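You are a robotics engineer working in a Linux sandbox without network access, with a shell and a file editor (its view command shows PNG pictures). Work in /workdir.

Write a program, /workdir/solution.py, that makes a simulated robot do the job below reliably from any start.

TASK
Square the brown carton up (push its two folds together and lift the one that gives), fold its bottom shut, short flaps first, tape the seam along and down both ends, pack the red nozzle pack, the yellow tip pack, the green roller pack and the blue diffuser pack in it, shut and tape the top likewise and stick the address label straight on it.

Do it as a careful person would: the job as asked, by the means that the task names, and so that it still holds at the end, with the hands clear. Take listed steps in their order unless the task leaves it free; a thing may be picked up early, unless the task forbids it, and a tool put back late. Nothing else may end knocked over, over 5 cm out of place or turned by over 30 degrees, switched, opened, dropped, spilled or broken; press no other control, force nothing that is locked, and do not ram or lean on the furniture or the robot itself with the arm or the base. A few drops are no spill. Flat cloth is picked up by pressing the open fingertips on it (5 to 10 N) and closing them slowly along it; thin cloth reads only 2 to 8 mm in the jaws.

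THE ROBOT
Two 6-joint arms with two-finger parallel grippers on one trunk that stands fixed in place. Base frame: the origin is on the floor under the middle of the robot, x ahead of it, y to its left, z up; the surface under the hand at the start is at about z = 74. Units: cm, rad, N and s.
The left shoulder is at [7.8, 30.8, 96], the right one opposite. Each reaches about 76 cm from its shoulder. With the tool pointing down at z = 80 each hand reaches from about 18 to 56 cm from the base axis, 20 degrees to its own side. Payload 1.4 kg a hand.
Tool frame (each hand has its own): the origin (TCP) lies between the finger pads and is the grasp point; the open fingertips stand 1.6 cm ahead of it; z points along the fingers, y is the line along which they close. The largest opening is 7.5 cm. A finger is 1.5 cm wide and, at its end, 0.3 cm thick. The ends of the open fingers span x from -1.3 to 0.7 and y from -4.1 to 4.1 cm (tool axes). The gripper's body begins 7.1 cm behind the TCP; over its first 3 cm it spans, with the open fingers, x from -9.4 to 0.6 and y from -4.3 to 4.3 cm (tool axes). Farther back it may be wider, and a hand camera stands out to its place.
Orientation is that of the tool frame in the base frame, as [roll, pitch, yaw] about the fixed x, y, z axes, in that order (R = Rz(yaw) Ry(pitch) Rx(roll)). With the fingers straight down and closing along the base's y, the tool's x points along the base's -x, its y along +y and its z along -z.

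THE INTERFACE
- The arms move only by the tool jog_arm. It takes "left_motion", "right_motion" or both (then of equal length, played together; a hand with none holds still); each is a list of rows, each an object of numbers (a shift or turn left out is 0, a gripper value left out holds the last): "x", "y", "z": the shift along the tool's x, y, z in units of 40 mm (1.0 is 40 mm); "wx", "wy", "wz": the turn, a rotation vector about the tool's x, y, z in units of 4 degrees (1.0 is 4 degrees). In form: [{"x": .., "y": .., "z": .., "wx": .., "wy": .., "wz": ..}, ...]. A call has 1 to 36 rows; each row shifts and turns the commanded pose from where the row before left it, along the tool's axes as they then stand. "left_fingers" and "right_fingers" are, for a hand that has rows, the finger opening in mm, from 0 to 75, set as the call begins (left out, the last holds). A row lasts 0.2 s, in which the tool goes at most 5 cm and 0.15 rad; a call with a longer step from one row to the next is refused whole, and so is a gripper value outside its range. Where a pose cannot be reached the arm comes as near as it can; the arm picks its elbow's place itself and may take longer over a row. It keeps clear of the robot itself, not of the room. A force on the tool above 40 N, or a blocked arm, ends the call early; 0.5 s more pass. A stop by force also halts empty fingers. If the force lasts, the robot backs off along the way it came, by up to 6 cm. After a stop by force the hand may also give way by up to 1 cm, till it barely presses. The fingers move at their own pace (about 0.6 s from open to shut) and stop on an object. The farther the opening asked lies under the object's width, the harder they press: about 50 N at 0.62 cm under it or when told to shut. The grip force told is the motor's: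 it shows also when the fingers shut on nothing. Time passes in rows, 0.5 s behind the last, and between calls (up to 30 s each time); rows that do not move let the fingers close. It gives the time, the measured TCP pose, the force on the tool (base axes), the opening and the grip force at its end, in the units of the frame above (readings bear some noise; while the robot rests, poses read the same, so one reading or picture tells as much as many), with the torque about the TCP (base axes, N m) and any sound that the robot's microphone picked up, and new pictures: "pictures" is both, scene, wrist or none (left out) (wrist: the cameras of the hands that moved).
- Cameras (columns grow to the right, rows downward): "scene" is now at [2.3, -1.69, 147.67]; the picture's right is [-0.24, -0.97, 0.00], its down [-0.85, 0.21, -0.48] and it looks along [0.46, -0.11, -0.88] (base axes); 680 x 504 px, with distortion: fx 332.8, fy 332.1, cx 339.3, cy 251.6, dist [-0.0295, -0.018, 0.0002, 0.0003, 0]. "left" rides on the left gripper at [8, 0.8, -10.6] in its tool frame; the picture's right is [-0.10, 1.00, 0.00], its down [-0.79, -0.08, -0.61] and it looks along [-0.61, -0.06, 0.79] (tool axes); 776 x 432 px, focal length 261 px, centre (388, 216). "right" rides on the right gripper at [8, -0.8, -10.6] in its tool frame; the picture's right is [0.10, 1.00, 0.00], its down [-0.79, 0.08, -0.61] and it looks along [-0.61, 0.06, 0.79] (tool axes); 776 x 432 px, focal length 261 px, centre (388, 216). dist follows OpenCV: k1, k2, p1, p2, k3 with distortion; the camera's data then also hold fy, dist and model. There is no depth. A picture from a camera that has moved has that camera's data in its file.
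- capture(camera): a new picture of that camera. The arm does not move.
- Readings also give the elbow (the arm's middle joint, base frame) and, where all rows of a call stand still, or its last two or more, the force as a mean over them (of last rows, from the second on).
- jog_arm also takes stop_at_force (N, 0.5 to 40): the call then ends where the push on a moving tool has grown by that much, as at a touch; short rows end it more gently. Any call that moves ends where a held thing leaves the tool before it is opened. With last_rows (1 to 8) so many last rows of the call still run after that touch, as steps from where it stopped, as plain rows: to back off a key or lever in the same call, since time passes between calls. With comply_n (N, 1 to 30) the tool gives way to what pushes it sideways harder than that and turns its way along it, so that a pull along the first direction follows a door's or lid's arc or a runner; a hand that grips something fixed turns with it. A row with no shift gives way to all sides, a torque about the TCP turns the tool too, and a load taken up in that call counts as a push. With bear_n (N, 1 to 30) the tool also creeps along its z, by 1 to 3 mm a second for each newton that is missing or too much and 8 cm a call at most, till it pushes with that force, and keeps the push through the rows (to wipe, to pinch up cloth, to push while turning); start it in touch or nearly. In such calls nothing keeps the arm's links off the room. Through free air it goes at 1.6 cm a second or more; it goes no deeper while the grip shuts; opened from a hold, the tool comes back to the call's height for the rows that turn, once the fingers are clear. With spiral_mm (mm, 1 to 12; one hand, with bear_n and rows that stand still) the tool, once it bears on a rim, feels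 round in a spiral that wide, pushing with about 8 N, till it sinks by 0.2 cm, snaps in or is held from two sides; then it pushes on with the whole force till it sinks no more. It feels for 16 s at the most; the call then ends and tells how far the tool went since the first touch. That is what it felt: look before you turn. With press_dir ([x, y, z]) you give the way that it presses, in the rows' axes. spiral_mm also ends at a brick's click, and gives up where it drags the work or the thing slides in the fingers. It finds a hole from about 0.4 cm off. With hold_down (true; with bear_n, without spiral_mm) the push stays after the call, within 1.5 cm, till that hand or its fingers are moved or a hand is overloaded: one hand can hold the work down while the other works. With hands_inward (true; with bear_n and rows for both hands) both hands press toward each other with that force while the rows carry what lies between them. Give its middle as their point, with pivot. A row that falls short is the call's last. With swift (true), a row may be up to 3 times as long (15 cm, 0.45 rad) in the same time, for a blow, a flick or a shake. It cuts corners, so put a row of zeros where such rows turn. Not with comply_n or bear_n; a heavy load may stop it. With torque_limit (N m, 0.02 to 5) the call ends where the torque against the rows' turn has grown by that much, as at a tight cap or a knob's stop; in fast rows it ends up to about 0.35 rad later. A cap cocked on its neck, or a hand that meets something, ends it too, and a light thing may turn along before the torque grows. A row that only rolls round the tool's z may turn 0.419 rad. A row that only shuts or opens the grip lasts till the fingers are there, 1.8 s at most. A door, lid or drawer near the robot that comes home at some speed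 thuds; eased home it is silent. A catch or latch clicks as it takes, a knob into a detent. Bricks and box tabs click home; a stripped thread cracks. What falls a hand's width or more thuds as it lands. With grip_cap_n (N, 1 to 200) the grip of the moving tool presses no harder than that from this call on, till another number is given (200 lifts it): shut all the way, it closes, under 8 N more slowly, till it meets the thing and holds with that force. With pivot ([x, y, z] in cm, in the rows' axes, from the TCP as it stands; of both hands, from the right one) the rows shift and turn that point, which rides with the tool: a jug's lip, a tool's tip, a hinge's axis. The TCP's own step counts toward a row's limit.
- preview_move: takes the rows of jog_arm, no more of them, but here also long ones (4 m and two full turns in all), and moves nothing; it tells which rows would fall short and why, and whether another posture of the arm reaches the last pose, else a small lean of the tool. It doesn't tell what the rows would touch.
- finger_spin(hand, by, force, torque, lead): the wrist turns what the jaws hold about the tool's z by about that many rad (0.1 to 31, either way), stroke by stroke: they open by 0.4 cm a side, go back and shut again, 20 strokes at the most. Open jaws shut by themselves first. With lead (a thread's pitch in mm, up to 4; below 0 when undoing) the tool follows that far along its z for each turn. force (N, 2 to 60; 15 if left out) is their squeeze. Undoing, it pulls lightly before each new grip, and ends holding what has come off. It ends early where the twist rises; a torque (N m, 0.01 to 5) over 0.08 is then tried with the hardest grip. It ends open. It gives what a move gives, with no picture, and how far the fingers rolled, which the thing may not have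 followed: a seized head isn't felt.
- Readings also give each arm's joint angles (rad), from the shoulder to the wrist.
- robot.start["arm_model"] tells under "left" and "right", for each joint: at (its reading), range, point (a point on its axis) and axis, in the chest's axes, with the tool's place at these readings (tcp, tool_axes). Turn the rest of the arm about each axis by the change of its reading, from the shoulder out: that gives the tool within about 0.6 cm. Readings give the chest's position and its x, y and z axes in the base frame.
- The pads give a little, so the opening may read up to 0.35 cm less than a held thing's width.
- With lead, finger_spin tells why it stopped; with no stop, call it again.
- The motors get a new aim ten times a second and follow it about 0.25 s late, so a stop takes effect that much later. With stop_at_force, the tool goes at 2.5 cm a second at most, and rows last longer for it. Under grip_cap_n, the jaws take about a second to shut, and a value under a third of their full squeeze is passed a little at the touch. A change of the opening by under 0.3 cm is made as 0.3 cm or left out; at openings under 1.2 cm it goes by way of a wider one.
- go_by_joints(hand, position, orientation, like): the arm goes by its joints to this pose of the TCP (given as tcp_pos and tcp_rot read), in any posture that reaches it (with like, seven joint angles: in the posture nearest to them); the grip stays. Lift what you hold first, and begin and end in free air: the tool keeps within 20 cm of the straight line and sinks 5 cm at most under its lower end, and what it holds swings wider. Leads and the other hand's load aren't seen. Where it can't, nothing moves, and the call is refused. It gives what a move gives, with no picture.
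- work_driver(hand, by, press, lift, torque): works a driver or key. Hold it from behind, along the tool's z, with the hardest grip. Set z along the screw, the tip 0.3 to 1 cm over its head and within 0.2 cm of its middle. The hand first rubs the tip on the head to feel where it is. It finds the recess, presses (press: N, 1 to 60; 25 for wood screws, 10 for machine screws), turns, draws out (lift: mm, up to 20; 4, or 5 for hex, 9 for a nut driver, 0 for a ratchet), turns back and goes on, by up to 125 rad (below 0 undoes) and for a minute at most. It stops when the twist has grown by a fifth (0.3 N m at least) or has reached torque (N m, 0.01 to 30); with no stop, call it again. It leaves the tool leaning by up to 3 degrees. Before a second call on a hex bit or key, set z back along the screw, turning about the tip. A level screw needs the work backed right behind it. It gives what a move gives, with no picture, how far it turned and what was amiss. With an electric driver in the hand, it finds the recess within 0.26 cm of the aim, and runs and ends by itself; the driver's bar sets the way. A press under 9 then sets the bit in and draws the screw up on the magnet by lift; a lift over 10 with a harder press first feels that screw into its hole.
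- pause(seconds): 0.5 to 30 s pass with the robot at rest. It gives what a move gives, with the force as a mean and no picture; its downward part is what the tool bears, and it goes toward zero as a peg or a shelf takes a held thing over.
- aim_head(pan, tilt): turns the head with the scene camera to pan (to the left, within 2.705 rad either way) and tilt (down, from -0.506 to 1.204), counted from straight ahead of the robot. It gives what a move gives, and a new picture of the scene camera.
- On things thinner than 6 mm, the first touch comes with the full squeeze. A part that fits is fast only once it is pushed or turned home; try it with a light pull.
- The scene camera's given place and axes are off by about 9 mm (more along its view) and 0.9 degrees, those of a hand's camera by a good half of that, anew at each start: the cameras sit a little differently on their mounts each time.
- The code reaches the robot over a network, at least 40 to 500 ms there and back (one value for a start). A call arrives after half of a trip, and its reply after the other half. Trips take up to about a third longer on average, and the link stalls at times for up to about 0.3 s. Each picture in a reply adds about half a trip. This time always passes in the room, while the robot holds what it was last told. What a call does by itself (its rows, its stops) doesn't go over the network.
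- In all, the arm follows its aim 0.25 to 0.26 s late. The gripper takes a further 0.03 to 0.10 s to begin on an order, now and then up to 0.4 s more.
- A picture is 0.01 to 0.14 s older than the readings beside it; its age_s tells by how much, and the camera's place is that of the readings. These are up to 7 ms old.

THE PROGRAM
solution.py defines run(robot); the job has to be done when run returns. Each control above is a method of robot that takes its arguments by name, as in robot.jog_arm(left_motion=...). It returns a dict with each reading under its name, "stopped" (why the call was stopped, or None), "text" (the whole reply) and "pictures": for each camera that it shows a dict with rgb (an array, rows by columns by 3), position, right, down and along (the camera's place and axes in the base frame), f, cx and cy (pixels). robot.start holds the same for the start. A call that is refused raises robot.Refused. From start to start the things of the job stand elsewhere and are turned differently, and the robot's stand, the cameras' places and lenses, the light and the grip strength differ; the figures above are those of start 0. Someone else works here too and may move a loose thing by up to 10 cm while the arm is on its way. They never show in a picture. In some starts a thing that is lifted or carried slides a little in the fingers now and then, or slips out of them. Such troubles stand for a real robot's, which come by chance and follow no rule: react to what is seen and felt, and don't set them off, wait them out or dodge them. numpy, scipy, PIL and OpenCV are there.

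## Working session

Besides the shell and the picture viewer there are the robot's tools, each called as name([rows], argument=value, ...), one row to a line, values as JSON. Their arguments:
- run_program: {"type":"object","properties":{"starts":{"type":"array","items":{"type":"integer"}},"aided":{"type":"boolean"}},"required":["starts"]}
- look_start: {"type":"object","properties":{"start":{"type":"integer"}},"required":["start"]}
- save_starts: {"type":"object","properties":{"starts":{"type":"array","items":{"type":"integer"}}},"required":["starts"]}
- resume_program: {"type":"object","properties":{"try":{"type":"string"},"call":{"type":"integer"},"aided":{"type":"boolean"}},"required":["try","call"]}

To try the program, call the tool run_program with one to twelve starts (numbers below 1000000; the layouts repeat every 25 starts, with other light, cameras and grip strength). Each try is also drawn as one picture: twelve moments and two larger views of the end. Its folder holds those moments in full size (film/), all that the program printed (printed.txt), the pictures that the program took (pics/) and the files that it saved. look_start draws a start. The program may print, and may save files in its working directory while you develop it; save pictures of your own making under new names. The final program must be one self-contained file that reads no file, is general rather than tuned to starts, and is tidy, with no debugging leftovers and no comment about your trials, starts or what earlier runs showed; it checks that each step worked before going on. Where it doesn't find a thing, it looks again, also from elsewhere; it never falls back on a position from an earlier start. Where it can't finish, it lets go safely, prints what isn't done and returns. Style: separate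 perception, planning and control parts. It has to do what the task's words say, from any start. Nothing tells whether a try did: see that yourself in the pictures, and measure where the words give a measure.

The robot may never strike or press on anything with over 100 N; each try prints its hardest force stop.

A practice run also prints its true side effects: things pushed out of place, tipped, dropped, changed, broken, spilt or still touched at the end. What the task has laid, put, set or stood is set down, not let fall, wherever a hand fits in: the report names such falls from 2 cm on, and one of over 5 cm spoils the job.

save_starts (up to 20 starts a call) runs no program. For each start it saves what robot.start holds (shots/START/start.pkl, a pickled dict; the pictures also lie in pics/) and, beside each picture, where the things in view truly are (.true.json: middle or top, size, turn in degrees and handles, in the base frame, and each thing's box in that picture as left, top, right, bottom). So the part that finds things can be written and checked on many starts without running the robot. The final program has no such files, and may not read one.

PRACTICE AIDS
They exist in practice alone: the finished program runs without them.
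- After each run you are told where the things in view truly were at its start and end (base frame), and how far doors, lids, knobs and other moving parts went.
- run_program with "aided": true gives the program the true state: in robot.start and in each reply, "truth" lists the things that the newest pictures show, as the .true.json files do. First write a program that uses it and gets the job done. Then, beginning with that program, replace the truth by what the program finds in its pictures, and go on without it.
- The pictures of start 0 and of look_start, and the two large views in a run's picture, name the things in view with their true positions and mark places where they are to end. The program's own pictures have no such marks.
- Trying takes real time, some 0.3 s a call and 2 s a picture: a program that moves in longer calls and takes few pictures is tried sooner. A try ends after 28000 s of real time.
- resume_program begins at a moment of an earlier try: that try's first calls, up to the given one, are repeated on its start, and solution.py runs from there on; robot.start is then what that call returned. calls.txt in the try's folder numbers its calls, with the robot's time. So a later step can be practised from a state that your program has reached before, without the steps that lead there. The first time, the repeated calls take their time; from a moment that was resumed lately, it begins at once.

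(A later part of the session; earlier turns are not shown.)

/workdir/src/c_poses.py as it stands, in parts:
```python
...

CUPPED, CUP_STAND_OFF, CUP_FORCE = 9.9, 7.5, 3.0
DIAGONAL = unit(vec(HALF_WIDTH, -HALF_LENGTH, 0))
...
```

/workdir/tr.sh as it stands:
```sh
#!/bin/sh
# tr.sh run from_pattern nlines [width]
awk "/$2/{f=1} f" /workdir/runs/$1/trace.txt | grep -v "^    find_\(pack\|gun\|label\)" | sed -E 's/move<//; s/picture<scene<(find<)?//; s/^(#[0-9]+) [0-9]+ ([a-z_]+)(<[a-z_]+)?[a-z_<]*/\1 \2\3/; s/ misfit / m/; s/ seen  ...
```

View /workdir/runs/101_start5/film.png

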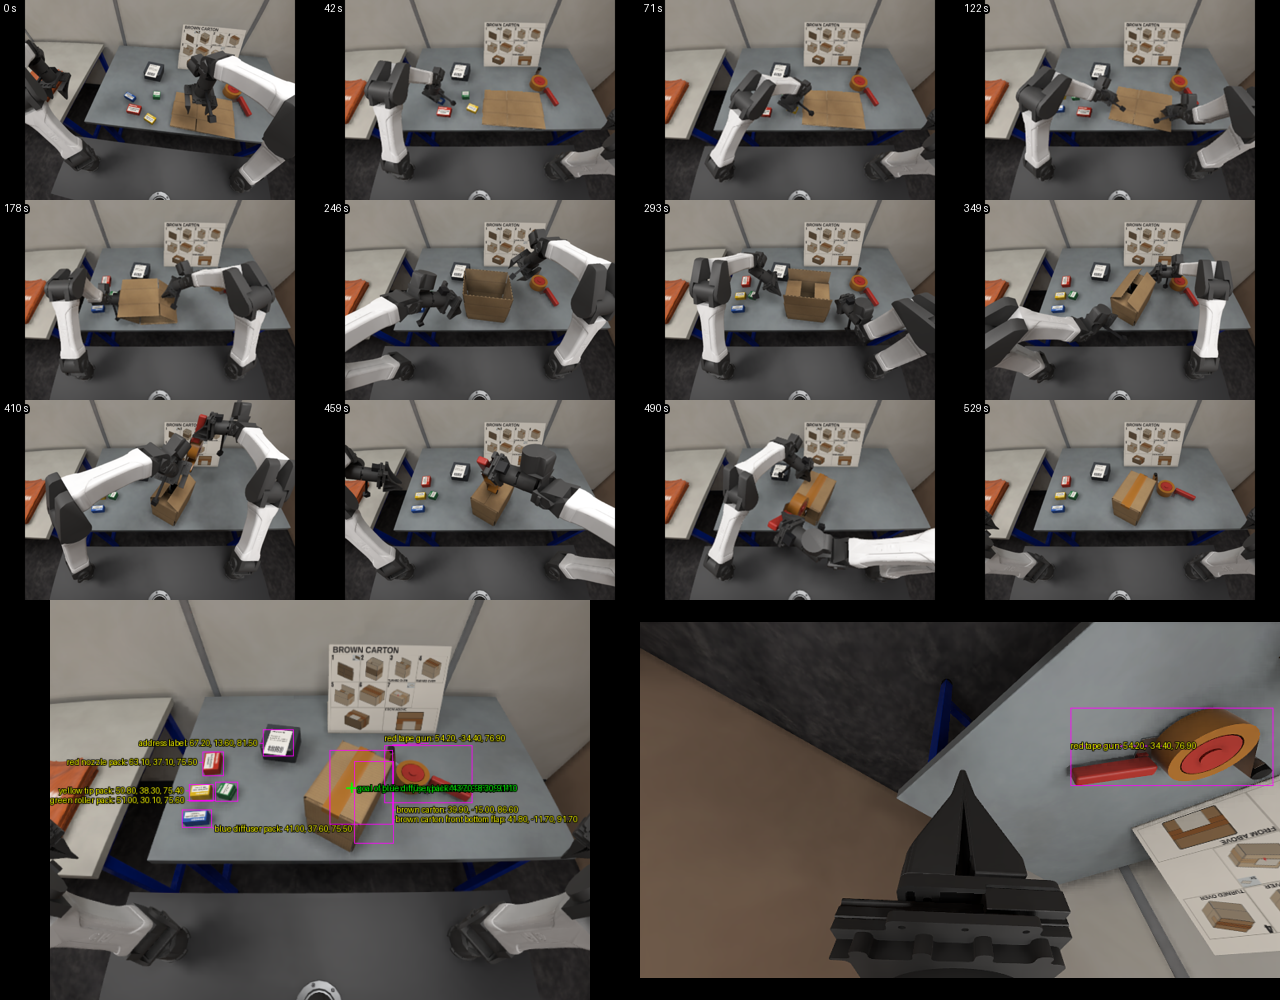

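```bash
cd /workdir; sed -n '/# --- The tape ---/,/def steps/p' src/e_job.py | grep -v '^\s*$'
```

```text
    # --- The tape ---
    def see_gun(self):
        found = self.eyes.find({"gun": lambda view: find_gun(view, self.bench.table)})
        self.bench.gun = on_table(*expect(found, "the tape gun is not found")["gun"])
    def reach_for_gun(self, over, opening):
        """Brings the open right hand over the gun, and makes sure that the gun has stayed where it was."""
        bench = self.bench
        self.arms.travel({"left": PARKED["left"], "right": over}, bench.blocks())
        self.arms.settle({"right": over}, {"right": opening})
        view = self.eyes.scene()
        fit = fit_outline(view, view.evidence("gun"), gun_shape, [(*bench.gun.p[:2], yaw_of(bench.gun.R))], (0.5, 0.5, 3.0))
        expect(fit.misfit < 0.25 and alike(on_table(*fit.values), bench.gun, 2.0, 15.0), "the tape gun has moved")
    def tow_gun(self, frames, tow):
        arms = self.arms
        self.reach_for_gun(towing_pose(frames[0], tow, HOVER), 6.0)
        arms.move({"right": arms.lagging("right", towing_pose(frames[0], tow))}, step=1.2)
        arms.grip("right", 0.0)
        held = abs(arms.opening("right") - 2.6) < 0.8
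        if held:
            arms.move({"right": [towing_pose(frame, tow) for frame in frames]}, step=1.0)
            arms.settle({"right": towing_pose(frames[-1], tow)}, tolerance=0.5)
            self.bench.gun = frames[-1]
        arms.move({"right": arms.pose("right")})
        arms.grip("right", 5.0)
        arms.move({"right": shifted(arms.aim["right"], UP * HOVER)}, step=1.6)
        expect(held, "the gun's handle is not in the jaws")
        self.park()
        self.see_gun()
    def take_gun(self):
        arms, bench = self.arms, self.bench
        for _ in range(3):
            if gun_fitness(bench.gun, bench.blocks("gun")) < 0.02:
                self.tow_gun(*expect(plan_tow_ready(bench.gun, bench.blocks("gun"), bench.table), "the tape gun is out of reach"))
        self.reach_for_gun(gun_grasp_pose(bench.gun, 7.0), 6.0)
        arms.move({"right": arms.lagging("right", gun_grasp_pose(bench.gun))}, step=1.4)
        arms.grip("right", 0.0)
        if abs(arms.opening("right") - 2.6) > 0.6:
            arms.grip("right", 6.0)
            arms.move({"right": gun_grasp_pose(bench.gun, 7.0)}, step=1.5)
            raise Trouble("the gun's handle is not in the jaws")
        self.gun_rest, bench.gun, arms.load["right"] = bench.gun, None, GUN_IN_HAND
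        arms.move({"right": carrying(gun_grasp_pose(self.gun_rest, 8.0))}, step=1.3)
    def put_gun(self):
        arms = self.arms
        high, low, down = (carrying(gun_grasp_pose(self.gun_rest, height)) for height in (8.0, 2.5, 0.0))
        arms.travel({"right": high}, self.bench.blocks())
        arms.move({"right": low}, step=1.5)
        arms.move({"right": [down, gun_grasp_pose(self.gun_rest, -0.3)]}, step=0.5)
        self.bench.gun, self.gun_rest = self.gun_rest, None
        arms.let_go("right", 6.0)
        arms.move({"right": shifted(arms.aim["right"], UP * 7.0)}, step=2.0)
    def lift_left_hand(self):
        self.arms.move({"left": [self.arms.pose("left"), shifted(self.arms.pose("left"), vec(0, 2.0, 4.5))]}, step=1.3)
    def see_shut_box(self, top):
        """The box with its flaps down, as a view and a frame; the frame stays as it was if the box is not clearly seen."""
        view, bench = self.eyes.scene(), self.bench
        fit = find_carton(view, bench.table, shut_form(top), bench.carton)
        if trusted(fit) and alike(on_table(*fit.values), bench.carton, 5.0, 15.0):
            bench.carton = on_table(*fit.values)
        return view, bench.carton
    def tape(self, top):
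        arms, bench = self.arms, self.bench
        self.shift_box(self.taping_place(top), 2.5, 7.0)
        self.take_gun()
        self.see_carton()
        roller = Roller(arms, bench.carton)
        along, height, lean = LINING_UP
        arms.travel({"right": taping_pose(roller.box, (0, along, top + height), lean, force=(0, 0))}, bench.blocks())
        roller.go(along, top + height, lean, learn=(0.7, 0.7, 0.7))
        fit = find_roller(self.eyes.scene(), roller.gun())
        expect(fit.seen > 0.5 and norm(fit.values[:2]) < 4.0, "the gun does not sit right in the hand")
        roller.correct(roller.box.R.T @ vec(*fit.values[:2], 0))
        self.hold_flaps(top)
        roller.box = self.see_shut_box(top)[1]
        self.tape_first_end(roller, top)
        self.tape_seam(roller, top)
        unbroken = self.tape_second_end(roller, top)
        self.lift_left_hand()
        self.park("left")
        self.put_gun()
        self.park()
        seam, end = taped_share(*self.see_shut_box(top), top)
        expect(unbroken and seam > 0.8 and end >= 3.0, "the tape does not cover the seam and the ends")
        bench.form = shut_form(top)
    def hold_flaps(self, top):
        """Presses both long flaps down with the open left hand."""
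        arms, box, hinge = self.arms, self.bench.carton, top + FLAPS[-1].rise
        self.approach({"left": straddle_pose(box, hinge + 9.0)}, {"left": FULL_OPENING})
        arms.move({"left": arms.lagging("left", straddle_pose(box, hinge + 4.5))})
        for height, force in ((3.0, 6.0), (1.5, 14.0), (0.3, 20.0)):
            arms.move({"left": straddle_pose(box, hinge + height, force)}, step=0.8)
        expect(arms.point("left")[2] < TABLE + hinge + 1.8, "the long flaps do not go down")
        arms.grip("left", 4.0)
    def tape_first_end(self, roller, top):
        """Sets the tape on the far end and rolls it up to the edge; where it is not heard to unwind, the roller is set anew."""
        for aside in (0.0, 1.2, -2.4):
            roller.correct(AHEAD * aside)
            for _ in range(2):
                roller.go(-WALL - 2.0, top - 4.6, -10, learn=(0.7, 0.6, 0.6))
            self.arms.heard = ""
            for _ in range(2):
                roller.go(-WALL, top - 4.6, -10, (6.0, 0.0))
                roller.correct(LEFT * (-WALL - roller.place()[1]))
            for depth in (3.3, 2.0, 0.5):
                roller.go(-WALL, top - depth, -10, (6.0, 0.0))
            roller.go(-WALL - 1.0, top - 0.5, -10)
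            if "rip" in self.arms.heard:
                break
        expect("rip" in self.arms.heard, "the tape does not stick to the far end")
        self.arms.heard = ""
    def tape_seam(self, roller, top):
        arms, bench = self.arms, self.bench
        blocks = bench.blocks("carton") + [box_block(roller.box, top)]
        level = top + ROLLER_RADIUS
        def roll(*steps):
            """Rolls on, and then looks how far the roller is off its course."""
            for along, lean in steps:
                roller.go(along, level, lean, (0.0, -6.0), learn=(0.6, 0.4, 0.0))
                roller.correct(UP * 0.7 * (level - roller.place()[2]))
            fit = find_roller_end(self.eyes.scene(), roller.box, roller.place())
            if fit.seen > 0.7:
                roller.correct(fit.values * (0.8, 0.5, 0.0))
        for along in (-10.6, -9.8, -9.0):
            roller.go(roller.place()[1], level + 1.7, -10, learn=(0.6, 0.0, 0.6))
            for _ in range(2):
                roller.go(along, level + 1.7, -10, learn=(0.6, 0.6, 0.6))
            roller.go(along, level, -10, (0.0, -6.0))
            if roller.place()[2] > top + 0.2:
                break
        roll((-9.3, -9), (-7.8, -7))
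        roll((-6.0, -4), (-4.0, 0))
        self.lift_left_hand()
        arms.travel({"left": Pose(vec(42.0, 38.0, 98.0), pointing(55, -70))}, bench.blocks())
        roll((-2.0, 7))
        roll((0.0, 15), (1.8, 24))
        roll((4.0, 35), (6.0, 44), (7.5, 52))
        pose = expect(plan_hold_down(roller.box, top, bench.fixtures()), "the box cannot be held down")
        arms.travel({"left": shifted(pose, UP * 3.0)}, blocks, keep=2.0)
        for force in (7.0, 14.0, 20.0):
            arms.move({"left": bearing("left", pose, (spot(pose, *TIP), -UP * force))})
        for along in (9.0, 10.3):
            roller.go(along, level, 52, (0.0, -6.0), learn=(0.6, 0.4, 0.0))
    def tape_second_end(self, roller, top):
        """Rolls the tape down the near end and tips the gun till its blade cuts. Returns whether the strip was whole till then."""
        for along, height in ((10.6, 2.2), (WALL + 1.5, 2.0), (WALL + 1.5, -0.8), (WALL + 1.2, -0.8)):
            roller.go(along, top + height, 52, learn=(0.6, 0.3, 0.6))
        for _ in range(2):
            roller.go(WALL, top - 0.8, 52, (-6.0, 0.0))
            roller.correct(LEFT * (WALL - roller.place()[1]))
        for depth in (2.3, 3.8, 5.6):
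            roller.go(WALL, top - depth, 52, (-6.0, 0.0), learn=(0.6, 0.0, 0.4))
        unbroken, self.arms.heard = "snap" not in self.arms.heard, ""
        for lean in (42, 34, 27, 20, 14):
            roller.go(WALL, top - 5.6, lean, (-4.5, 0.0))
            if "snap" in self.arms.heard:
                break
        roller.go(WALL + 3.5, top - 5.0, lean)
        return unbroken
    def return_gun(self):
        bench = self.bench
        for _ in range(3):
            if alike(bench.gun, self.gun_home, 2.0, 12.0):
                return
            frames, tow = expect(plan_tow_home(bench.gun, self.gun_home, bench.blocks("gun"), bench.table), "the gun cannot be put back")
            if alike(bench.gun, frames[-1], 1.2, 5.0):
                break
            self.tow_gun(frames, tow)
        expect(alike(bench.gun, self.gun_home, 4.5, 27.0), "the gun is not back in its place")
    # --- Packing and labelling ---
    def pack(self, name):
        """Puts a pack in its slot and looks into the box for it; there it also looks for one that has slipped and is not on the table."""
        arms, bench = self.arms, self.bench
        self.shift_box(self.station, 2.5, 8.0)
        if name in bench.packs:
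            self.take_pack("left", name, expect(plan_pick(name, bench.packs[name], bench.blocks(name)), f"the {name} pack cannot be taken"))
        way = packing_way(bench.carton, SLOTS[name])
        arms.travel({"left": way[0]}, bench.blocks(), keep=1.5)
        if self.held:
            arms.settle({"left": way[0]})
            self.lower_pack(way)
        expect(shows_inside(self.eyes.hand("left"), name, bench.carton), f"the {name} pack is not seen in the box")
        bench.loose.remove(name)
    def lower_pack(self, way):
        arms = self.arms
        try:
            arms.move({"left": way[1:-1]}, step=1.3, turn=4.0)
            arms.move({"left": arms.lagging("left", shifted(way[-1], -UP * 0.4))}, step=0.8)
            expect(arms.pose("left").p[2] < way[-1].p[2] + 4.0, "the pack does not go down into the box")
            self.held = None
            arms.let_go("left", arms.opening("left") + 0.9)
        finally:
            arms.move({"left": [pose for pose in way[-2:0:-1] if pose.p[2] > arms.pose("left").p[2]] + way[:1]}, step=1.7, turn=5.0)
    def stick_label(self):
        arms, bench = self.arms, self.bench
        for _ in range(3):
            place, pinch = expect(plan_label(bench.label, bench.carton, bench.fixtures(), bench.table), "the label cannot be reached")
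            if place is bench.carton:
                break
            self.shift_box(place)
        label, box = bench.label, bench.carton
        arms.travel({"right": PARKED["right"], "left": label_pose(label, pinch, -2.5)}, bench.blocks(), keep=2.0)
        arms.settle({"left": label_pose(label, pinch, -2.5)}, {"left": 3.0})
        fit = find_label(self.eyes.scene(), bench.table)
        expect(not trusted(fit) or alike(on_table(*fit.values), label, 1.5, 10.0), "the label has moved")
        arms.move({"left": arms.lagging("left", label_pose(label, pinch, LABEL_OVERLAP))}, step=0.8)
        arms.settle({"left": label_pose(label, pinch, LABEL_OVERLAP)})
        arms.grip("left", 0.0)
        arms.move({"left": [label_pose(label, pinch, LABEL_OVERLAP - back, up) for back, up in ((1.6, 1.0), (4.6, 2.5), (7.0, 4.0), (7.8, 7.0))]}, step=0.8)
        arms.travel({"left": laying_pose(box, pinch, 0.0, 7.0)}, bench.blocks("carton") + [box_block(box, UPRIGHT + 4.0)], keep=2.0, shut=False)
        for back, height in ((-0.6, 5.0), (-0.3, 3.0), (0.0, 1.2)):
            arms.move({"left": arms.lagging("left", laying_pose(box, pinch, back, height))}, step=0.8)
        dab = plan_dab(box, bench.fixtures())
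        arms.travel({"right": dab(0, -3.0, 3.0)}, bench.blocks(), keep=2.0)
        arms.move({"right": dab(0, -3.0, 0.0, 6.0)}, step=0.8)
        arms.move({"left": laying_pose(box, pinch, 0.0, 1.4)}, fingers={"left": 1.5}, wait=3)
        arms.move({"left": [laying_pose(box, pinch, 2.4, 1.6), laying_pose(box, pinch, 7.0, 3.0)]}, step=0.8)
        self.park("left")
        for across, along in ((0, 0.5), (-2.2, 4.0), (2.2, 4.0), (2.2, -4.0), (-2.2, -4.0)):
            arms.move({"right": [shifted(arms.pose("right"), UP * 1.5), dab(across, along, 1.5), dab(across, along, 0.0, 5.0)]}, step=1.0)
        arms.move({"right": shifted(arms.pose("right"), UP * 4.0)}, step=1.5)
        self.park()
        self.see_carton()
        fit = find_stuck_label(self.eyes.scene(), bench.carton)
        expect(trusted(fit) and abs(wrap(fit.values[2] - yaw_of(bench.carton.R), 90)) < 8.0, "the label is not seen straight on the box")
    def steps(self):
```

```bash
cd /workdir; sed -i 's/^CUPPED, CUP_STAND_OFF, CUP_FORCE = 9.9, 7.5, 3.0/CUPPED, CUP_STAND_OFF, CUP_FORCE = 10.2, 7.2, 3.0/' src/c_poses.py; ./mkdev.py
```

```text
(no output)
```

run_program(starts=[0,2,7,12], aided=true)

```text
start 0: the program ran to its end; ended at 337 s after 127 calls; force stops 0; side effects: none; picture: runs/102_start0/film.png
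truly, at the start (base frame, cm): brown carton middle [43.6, -23.1, 74.2], turned -72.0 degrees; red nozzle pack middle [43.4, -3.7, 75.5], turned 99.0 degrees; brown carton inside top [39.4, -24.6, 81.8], turned -72.0 degrees; yellow tip pack middle [39.0, 8.3, 75.4], turned -92.0 degrees; green roller pack middle [61.9, 4.9, 75.6], turned 133.0 degrees; blue diffuser pack middle [54.4, 15.4, 75.5], turned 33.0 degrees; address label middle [73.7, -6.7, 81.5], turned -87.0 degrees; brown carton left bottom flap middle [34.4, -22.5, 74.8], turned to 0.0 degrees (shut 90.0, open 0.0); brown carton front bottom flap middle [35.2, -25.9, 74.2], turned to 0.0 degrees (shut 90.0, open 0.0); brown carton left wall middle [42.5, -19.8, 74.8], turned to 2.0 degrees (shut 90.0, open 0.0); brown carton back bottom flap middle [39.9, -40.2, 75.1], turned to 0.0 degrees (shut 90.0, open 0.0); brown carton left top flap middle [50.6, -17.1, 74.8], turned to 0.0 degrees (shut 90.0, open 0.0); brown carton front top flap middle [52.0, -20.4, 74.2], turned to 0.0 degrees (shut 90.0, open 0.0); brown carton back wall middle [48.3, -37.4, 75.1], turned to 178.0 degrees (shut 90.0, open 0.0); brown carton back top flap middle [56.7, -34.6, 75.1], turned to 0.0 degrees (shut 90.0, open 0.0)
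truly, at the end (base frame, cm): brown carton middle [46.5, -8.8, 86.6], turned -26.0 degrees; red nozzle pack middle [51.0, 27.2, 75.5], turned 91.0 degrees; brown carton inside top [49.9, -1.9, 91.1], turned -26.0 degrees; yellow tip pack middle [40.9, 27.2, 75.4], turned -88.0 degrees; green roller pack middle [61.3, 27.4, 75.6], turned 130.0 degrees; blue diffuser pack middle [54.4, 15.4, 75.5], turned 33.0 degrees; address label middle [73.7, -6.7, 81.5], turned -87.0 degrees
truly, parts that move: brown carton left bottom flap turns from 90 (shut) to 0 (open) degrees: 0 at the start, 0 to 145.8 on the way, 90.1 at the end; brown carton front bottom flap turns from 90 (shut) to 0 (open) degrees: 0 at the start, -2 to 24.6 on the way, 9.8 at the end; brown carton left wall turns from 90 (shut) to 0 (open) degrees: 2 at the start, 2 to 135 on the way, 87.4 at the end; brown carton back bottom flap turns from 90 (shut) to 0 (open) degrees: 0 at the start, -17.9 to 90.3 on the way, 50.3 at the end; brown carton left top flap turns from 90 (shut) to 0 (open) degrees: 0 at the start, 0 to 0 on the way, 0 at the end; brown carton front top flap turns from 90 (shut) to 0 (open) degrees: 0 at the start, -2.3 to 5.5 on the way, -2.3 at the end; brown carton back wall turns from 90 (shut) to 0 (open) degrees: 178 at the start, 45 to 178 on the way, 92.6 at the end; brown carton back top flap turns from 90 (shut) to 0 (open) degrees: 0 at the start, 0 to 4 on the way, 1.6 at the end
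FAILED folding its bottom shut: the box cannot be shifted | 337 s, 127 calls, 37 pics | ['the box cannot be shifted @ shift_box < fold_pair', 'the box cannot be shifted @ shift_box < fold_pair', 'the box cannot be shifted @ shift_box < fold_pair', 'the box cannot be shifted @ shift_box < fold_pair']

start 2: the program ran to its end; ended at 324 s after 144 calls; force stops 0; side effects: none; picture: runs/102_start2/film.png
truly, at the start (base frame, cm): brown carton middle [45.6, -16.2, 74.2], turned -69.0 degrees; red nozzle pack middle [37.4, 7.6, 75.5], turned -107.0 degrees; brown carton inside top [41.5, -17.8, 81.8], turned -69.0 degrees; yellow tip pack middle [46.6, 3.6, 75.4], turned 39.0 degrees; green roller pack middle [45.5, 16.4, 75.6], turned -167.0 degrees; blue diffuser pack middle [56.9, 10.3, 75.5], turned -8.0 degrees; address label middle [67.9, 3.1, 81.5], turned -77.0 degrees; brown carton left bottom flap middle [36.4, -16.0, 74.8], turned to 0.0 degrees (shut 90.0, open 0.0); brown carton front bottom flap middle [37.4, -19.4, 74.2], turned to 0.0 degrees (shut 90.0, open 0.0); brown carton left wall middle [44.3, -12.9, 74.8], turned to 2.0 degrees (shut 90.0, open 0.0); brown carton back bottom flap middle [42.8, -33.4, 75.1], turned to 0.0 degrees (shut 90.0, open 0.0); brown carton back wall middle [51.1, -30.1, 75.1], turned to 178.0 degrees (shut 90.0, open 0.0); brown carton left top flap middle [52.3, -9.8, 74.8], turned to 0.0 degrees (shut 90.0, open 0.0); brown carton front top flap middle [53.9, -13.0, 74.2], turned to 0.0 degrees (shut 90.0, open 0.0); brown carton back top flap middle [59.4, -26.9, 75.1], turned to 0.0 degrees (shut 90.0, open 0.0)
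truly, at the end (base frame, cm): brown carton middle [40.9, -17.5, 86.6], turned -26.0 degrees; red nozzle pack middle [41.2, 37.3, 75.5], turned -86.0 degrees; brown carton inside top [44.3, -10.6, 91.1], turned -26.0 degrees; yellow tip pack middle [47.7, 28.2, 75.4], turned -45.0 degrees; green roller pack middle [50.8, 38.4, 75.6], turned 93.0 degrees; blue diffuser pack middle [35.2, 28.2, 75.5], turned -42.0 degrees; address label middle [67.9, 3.1, 81.5], turned -77.0 degrees; brown carton front bottom flap middle [42.2, -14.8, 94.0], turned to 52.7 degrees (shut 90.0, open 0.0); brown carton front top flap middle [41.0, -17.2, 77.8], turned to 4.4 degrees (shut 90.0, open 0.0)
truly, parts that move: brown carton left bottom flap turns from 90 (shut) to 0 (open) degrees: 0 at the start, 0 to 153.6 on the way, 93.2 at the end; brown carton front bottom flap turns from 90 (shut) to 0 (open) degrees: 0 at the start, 0 to 90.4 on the way, 52.7 at the end; brown carton left wall turns from 90 (shut) to 0 (open) degrees: 2 at the start, 2 to 135 on the way, 87.4 at the end; brown carton back bottom flap turns from 90 (shut) to 0 (open) degrees: 0 at the start, -20.4 to 58.9 on the way, 40.4 at the end; brown carton back wall turns from 90 (shut) to 0 (open) degrees: 178 at the start, 45 to 178 on the way, 92.6 at the end; brown carton left top flap turns from 90 (shut) to 0 (open) degrees: 0 at the start, 0 to 0 on the way, -0 at the end; brown carton front top flap turns from 90 (shut) to 0 (open) degrees: 0 at the start, 0 to 15.1 on the way, 4.4 at the end; brown carton back top flap turns from 90 (shut) to 0 (open) degrees: 0 at the start, -4.5 to 0.5 on the way, -0.1 at the end
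FAILED folding its bottom shut: the box cannot be shifted | 324 s, 144 calls, 37 pics | ['a move was stopped: stopped in row 5 (left hand): the arm was blocked; the commanded pose is now the measured one @ send < <genexpr>', 'the box cannot be shifted @ shift_box < fold_pair', 'the box cannot be shifted @ shift_box < fold_pair', 'the box cannot be shifted @ shift_box < fold_pair']

start 7: the program ran to its end; ended at 675 s after 279 calls; force stops 0; side effects: none; picture: runs/102_start7/film.png
truly, at the start (base frame, cm): brown carton middle [47.1, -26.2, 74.2], turned -11.0 degrees; red nozzle pack middle [39.2, -2.4, 75.5], turned -101.0 degrees; brown carton inside top [46.3, -30.6, 81.8], turned -11.0 degrees; yellow tip pack middle [36.7, 19.0, 75.4], turned 133.0 degrees; green roller pack middle [51.5, 20.7, 75.6], turned 102.0 degrees; blue diffuser pack middle [46.3, 9.3, 75.5], turned 16.0 degrees; address label middle [61.9, 1.8, 81.5], turned -108.0 degrees; brown carton left wall middle [43.6, -25.6, 74.8], turned to 2.0 degrees (shut 90.0, open 0.0); brown carton left top flap middle [45.2, -17.2, 74.8], turned to 0.0 degrees (shut 90.0, open 0.0); brown carton left bottom flap middle [42.1, -33.9, 74.8], turned to 0.0 degrees (shut 90.0, open 0.0); brown carton front top flap middle [48.7, -17.5, 74.2], turned to 0.0 degrees (shut 90.0, open 0.0); brown carton front bottom flap middle [45.5, -35.0, 74.2], turned to 0.0 degrees (shut 90.0, open 0.0); brown carton back wall middle [61.8, -29.0, 75.1], turned to 178.0 degrees (shut 90.0, open 0.0); brown carton back top flap middle [63.5, -20.2, 75.1], turned to 0.0 degrees (shut 90.0, open 0.0); brown carton back bottom flap middle [60.2, -37.7, 75.1], turned to 0.0 degrees (shut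 90.0, open 0.0); brown carton right top flap middle [66.8, -21.3, 74.4], turned to -0.0 degrees (shut 90.0, open 0.0)
truly, at the end (base frame, cm): brown carton middle [46.9, -3.5, 79.2], turned -87.0 degrees; red nozzle pack middle [38.7, -2.6, 76.1], turned -94.0 degrees; yellow tip pack middle [41.1, 27.4, 75.4], turned 91.0 degrees; green roller pack middle [51.5, 20.7, 75.6], turned 102.0 degrees; blue diffuser pack middle [60.4, 28.3, 75.5], turned -44.0 degrees; address label middle [61.9, 1.8, 81.5], turned -108.0 degrees; red tape gun middle [46.9, -64.7, 76.9], turned 15.0 degrees; brown carton right top flap middle [39.8, -15.1, 87.7], turned to -0.0 degrees (shut 90.0, open 0.0); brown carton right wall middle [39.7, -15.1, 79.2], turned to 89.3 degrees (shut 90.0, open 0.0)
truly, parts that move: brown carton left wall turns from 90 (shut) to 0 (open) degrees: 2 at the start, 2 to 135 on the way, 89.3 at the end; brown carton left top flap turns from 90 (shut) to 0 (open) degrees: 0 at the start, 0 to 8.2 on the way, 0.6 at the end; brown carton left bottom flap turns from 90 (shut) to 0 (open) degrees: 0 at the start, 0 to 153.8 on the way, 89.8 at the end; brown carton front top flap turns from 90 (shut) to 0 (open) degrees: 0 at the start, -0.2 to 7 on the way, 0.1 at the end; brown carton front bottom flap turns from 90 (shut) to 0 (open) degrees: 0 at the start, 0 to 90.4 on the way, 90.1 at the end; brown carton back wall turns from 90 (shut) to 0 (open) degrees: 178 at the start, 45 to 178 on the way, 90.7 at the end; brown carton back top flap turns from 90 (shut) to 0 (open) degrees: 0 at the start, -4.3 to 1.9 on the way, 0.4 at the end; brown carton back bottom flap turns from 90 (shut) to 0 (open) degrees: 0 at the start, -16.1 to 90.3 on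 the way, 90.1 at the end
FAILED packing the red pack: the red pack is not seen in the box | 675 s, 279 calls, 71 pics | ['the red pack is not seen in the box @ pack < attempt', 'the red pack is not seen in the box @ pack < attempt', 'the red pack is not seen in the box @ pack < attempt', 'the red pack is not seen in the box @ pack < attempt']

start 12: the program ran to its end; ended at 324 s after 129 calls; force stops 0; side effects: none; picture: runs/102_start12/film.png
truly, at the start (base frame, cm): brown carton middle [51.0, -14.9, 74.2], turned -57.0 degrees; red nozzle pack middle [40.6, 9.5, 75.5], turned -18.0 degrees; brown carton inside top [47.2, -17.3, 81.8], turned -57.0 degrees; yellow tip pack middle [44.2, 27.4, 75.4], turned 108.0 degrees; green roller pack middle [53.9, 24.8, 75.6], turned 6.0 degrees; blue diffuser pack middle [53.6, 9.7, 75.5], turned 81.0 degrees; address label middle [74.3, 3.9, 81.5], turned -77.0 degrees; brown carton left bottom flap middle [42.0, -16.5, 74.8], turned to 0.0 degrees (shut 90.0, open 0.0); brown carton front bottom flap middle [43.5, -19.7, 74.2], turned to 0.0 degrees (shut 90.0, open 0.0); brown carton left wall middle [49.1, -12.0, 74.8], turned to 2.0 degrees (shut 90.0, open 0.0); brown carton left top flap middle [56.3, -7.4, 74.8], turned to 0.0 degrees (shut 90.0, open 0.0); brown carton front top flap middle [58.5, -10.1, 74.2], turned to 0.0 degrees (shut 90.0, open 0.0); brown carton back bottom flap middle [51.6, -32.3, 75.1], turned to 0.0 degrees (shut 90.0, open 0.0); brown carton back wall middle [59.1, -27.6, 75.1], turned to 178.0 degrees (shut 90.0, open 0.0); brown carton back top flap middle [66.6, -22.8, 75.1], turned to 0.0 degrees (shut 90.0, open 0.0)
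truly, at the end (base frame, cm): brown carton middle [46.4, -6.0, 86.6], turned 0.0 degrees; red nozzle pack middle [63.4, 32.8, 75.5], turned -4.0 degrees; brown carton inside top [46.5, 1.7, 91.1], turned 0.0 degrees; yellow tip pack middle [44.2, 27.4, 75.4], turned 108.0 degrees; green roller pack middle [53.9, 24.8, 75.6], turned 6.0 degrees; blue diffuser pack middle [62.4, 20.0, 75.5], turned 177.0 degrees; address label middle [74.3, 3.9, 81.5], turned -77.0 degrees
truly, parts that move: brown carton left bottom flap turns from 90 (shut) to 0 (open) degrees: 0 at the start, 0 to 147.1 on the way, 83.4 at the end; brown carton front bottom flap turns from 90 (shut) to 0 (open) degrees: 0 at the start, -0.3 to 25.2 on the way, 6.5 at the end; brown carton left wall turns from 90 (shut) to 0 (open) degrees: 2 at the start, 2 to 135 on the way, 88 at the end; brown carton left top flap turns from 90 (shut) to 0 (open) degrees: 0 at the start, 0 to 0 on the way, 0 at the end; brown carton front top flap turns from 90 (shut) to 0 (open) degrees: 0 at the start, -1.3 to 0.7 on the way, -0 at the end; brown carton back bottom flap turns from 90 (shut) to 0 (open) degrees: 0 at the start, -11.8 to 35.8 on the way, 25.7 at the end; brown carton back wall turns from 90 (shut) to 0 (open) degrees: 178 at the start, 45 to 178 on the way, 92 at the end; brown carton back top flap turns from 90 (shut) to 0 (open) degrees: 0 at the start, -0.1 to 1.4 on the way, 1.1 at the end
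FAILED folding its bottom shut: the box cannot be shifted | 324 s, 129 calls, 37 pics | ['the carton has moved @ approach < squeeze_along', 'the box cannot be shifted @ shift_box < fold_pair', 'the box cannot be shifted @ shift_box < fold_pair', 'the box cannot be shifted @ shift_box < fold_pair']
```

```bash
cd /workdir; ./tr.sh 102_start0 "STEP 3" 140 200 | grep -v "settle\|travel"
```

```text
=== STEP 3 folding its bottom shut at call 72
--- attempt fold_pair at call 72
#75 see_carton PIC
    find_carton  [43.3 -3.8  0.3  1.8 -3.5 -1.7 -0.6] m0.01 s0.97
#76 true_up<fold_pair L[37.2 5.3 96.5] F[-1 2 -1] g7.5 R[47.7 -12.1 96.2] F[2 -2 1] g7.5 | C=[35.1 -5.5 86.6],-98,t90 | lB=4 | th=112
#77 true_up<fold_pair L[32.4 11.3 96. ] F[1 -1 0] g7.5 R[52.2 -18.6 96.3] F[-2 0 -1] g7.5 | C=[34.7 -4.5 86.6],-93,t90 | th=99
#78 see_carton PIC
    find_carton  [42.6 -4.7 -1.9 -4.   5.7 -0.4  3.7] m0.02 s0.96
#81 see_carton PIC
    find_carton  [42.6 -4.9 -3.3 -2.3  5.4  0.2  2.5] m0.01 s0.95
#82 lead_flaps<fold_pair L[42.2 5. 98.3] F[-2 5 1] R[41.8 -14.2 98.4] F[0 -3 2] | rB=22 | lB=25 | th=94
#83 lead_flaps<fold_pair L[42.2 3.4 97. ] F[-1 4 0] R[42. -12.8 97.2] F[-1 -6 2] | rB=40 | lB=45
#84 lead_flaps<fold_pair L[42.4 2.6 95.3] F[0 2 3] R[42.2 -11.9 95.6] F[1 -3 4] | rB=58 | lB=63
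#85 lead_flaps<fold_pair L[42.4 2.2 93.5] F[-1 2 6] R[42.5 -11.3 94. ] F[1 -2 7] | rB=81 | lB=85
#86 lead_flaps<fold_pair L[42.4 2. 91. ] F[-1 -1 2] R[42.5 -11.1 91.9] F[1 0 4] | rB=108 | lB=113
#87 lead_flaps<fold_pair L[42.4 3.2 88.1] F[0 -2 2] R[42. -11.5 89.3] F[-1 2 2] | rB=136 | lB=146
#90 pause<lead_flaps
#91 lead_flaps<fold_pair L[42.5 10.5 99.7] F[3 -3 2] R[41.9 -19.6 99.8] F[1 0 2] | lB=88 | rB=92
#92 see_carton PIC
    find_carton  [42.6 -4.4 -2.6 92.3 92.1 -4.5 -2.8] m0.01 s0.94
--- attempt fold_pair at call 92
#94 see_carton PIC
    find_carton  [42.7 -4.4 -2.  92.9 91.9 -4.6 -2.5] m0.02 s0.96
#95 squeeze_along<shift_box L[43.5 7.7 87.5] F[3 5 1] R[40.9 -16. 87.2] F[0 -6 -2]
#96 squeeze_along<shift_box L[37.4 -0.7 87.6] F[-4 2 2] R[56.4 -15. 86.8] F[-3 -2 0] | C=[42.9 -14.3 86.8],-34,t90 | th=90
#97 squeeze_along<shift_box L[34.1 1.2 87. ] F[2 -1 0] R[59. -16.6 86.7] F[-10 1 -1]
#98 see_carton PIC
    find_carton  [47.3 -7.8 56.2 91.9 94.6 -5.1 -0.2] m0.02 s0.95
#101 see_carton PIC
    find_carton  [47.3 -7.9 56.8 90.1 90.1 -5.7 -0. ] m0.02 s0.95
#102 lead_flaps<fold_pair L[49.2 -2.4 98.2] F[0 6 2] R[44.2 -12.7 98.7] F[-5 -6 1] | C=[42.9 -14.1 86.6],-30,t90 | bB=30 | fB=25 | th=87
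#103 lead_flaps<fold_pair L[48.5 -3.1 96. ] F[4 4 4] R[44.1 -12.8 96.3] F[-3 -6 4] | C=[43.4 -13.3 86.6],-28,t90 | bB=59 | bT=4
#104 lead_flaps<fold_pair L[47.3 -4.2 93.4] F[1 -2 3] R[44.8 -11.6 94.6] F[0 -1 1] | C=[44.8 -10.7 86.6],-27,t90 | fB=12 | bB=84 | fT=-1
#105 lead_flaps<fold_pair L[46.4 -4.4 91.4] F[-3 1 8] R[43.7 -11.4 91. ] F[0 0 5] | C=[45.1 -9.7 86.6],-26,t90 | bB=90
#106 lead_flaps<fold_pair L[46.4 -4.3 91.2] F[-5 1 11] R[43.2 -11.6 90.4] F[0 0 7] | fB=15
#107 pause<lead_flaps
#108 lead_flaps<fold_pair L[52.7 2.5 99.3] F[0 0 -1] R[40.8 -17.4 100.1] F[2 1 1] | C=[46.5 -8.8 86.6],-26,t90 | bB=50 | fB=10
#109 see_carton PIC
    find_carton  [50.3 -2.  65.  79.3 78.1 51.9  9.9] m0.09 s0.81
TROUBLE the box cannot be shifted @ shift_box < fold_pair
#110 free_hands<fold cpu3 L[52.6 2.5 99.3] F[4 -2 1] R[40.8 -17.4 100. ] F[-3 0 -2]
#113 see_things PIC
#114 see_things PIC
#115 see_carton PIC
    find_carton  [50.4 -2.1 64.8 82.  84.1 51.5 87.3] m0.03 s0.96
TROUBLE the box cannot be shifted @ shift_box < fold_pair
#116 free_hands<fold cpu3 L[20.1 50.3 98.3] F[2 3 3] R[20.1 -50. 98.1] F[0 0 -1]
#118 see_things PIC
#119 see_things PIC
#120 see_carton PIC
    find_carton  [50.4 -2.1 64.9 84.  83.8 52.  87.4] m0.03 s0.96
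TROUBLE the box cannot be shifted @ shift_box < fold_pair
#121 free_hands<fold cpu3 L[19.9 50.4 98.3] F[0 -2 0] R[20. -50. 98.1] F[-1 1 0]
#123 see_things PIC
#124 see_things PIC
#125 see_carton PIC
    find_carton  [50.4 -2.1 65.  82.  83.1 52.2 87.6] m0.03 s0.96
TROUBLE the box cannot be shifted @ shift_box < fold_pair
#126 free_hands cpu3 L[20.1 50.4 98.3] F[0 -2 -2] R[20.1 -50.1 98.2] F[0 1 0]
FAILED folding its bottom shut: the box cannot be shifted
```

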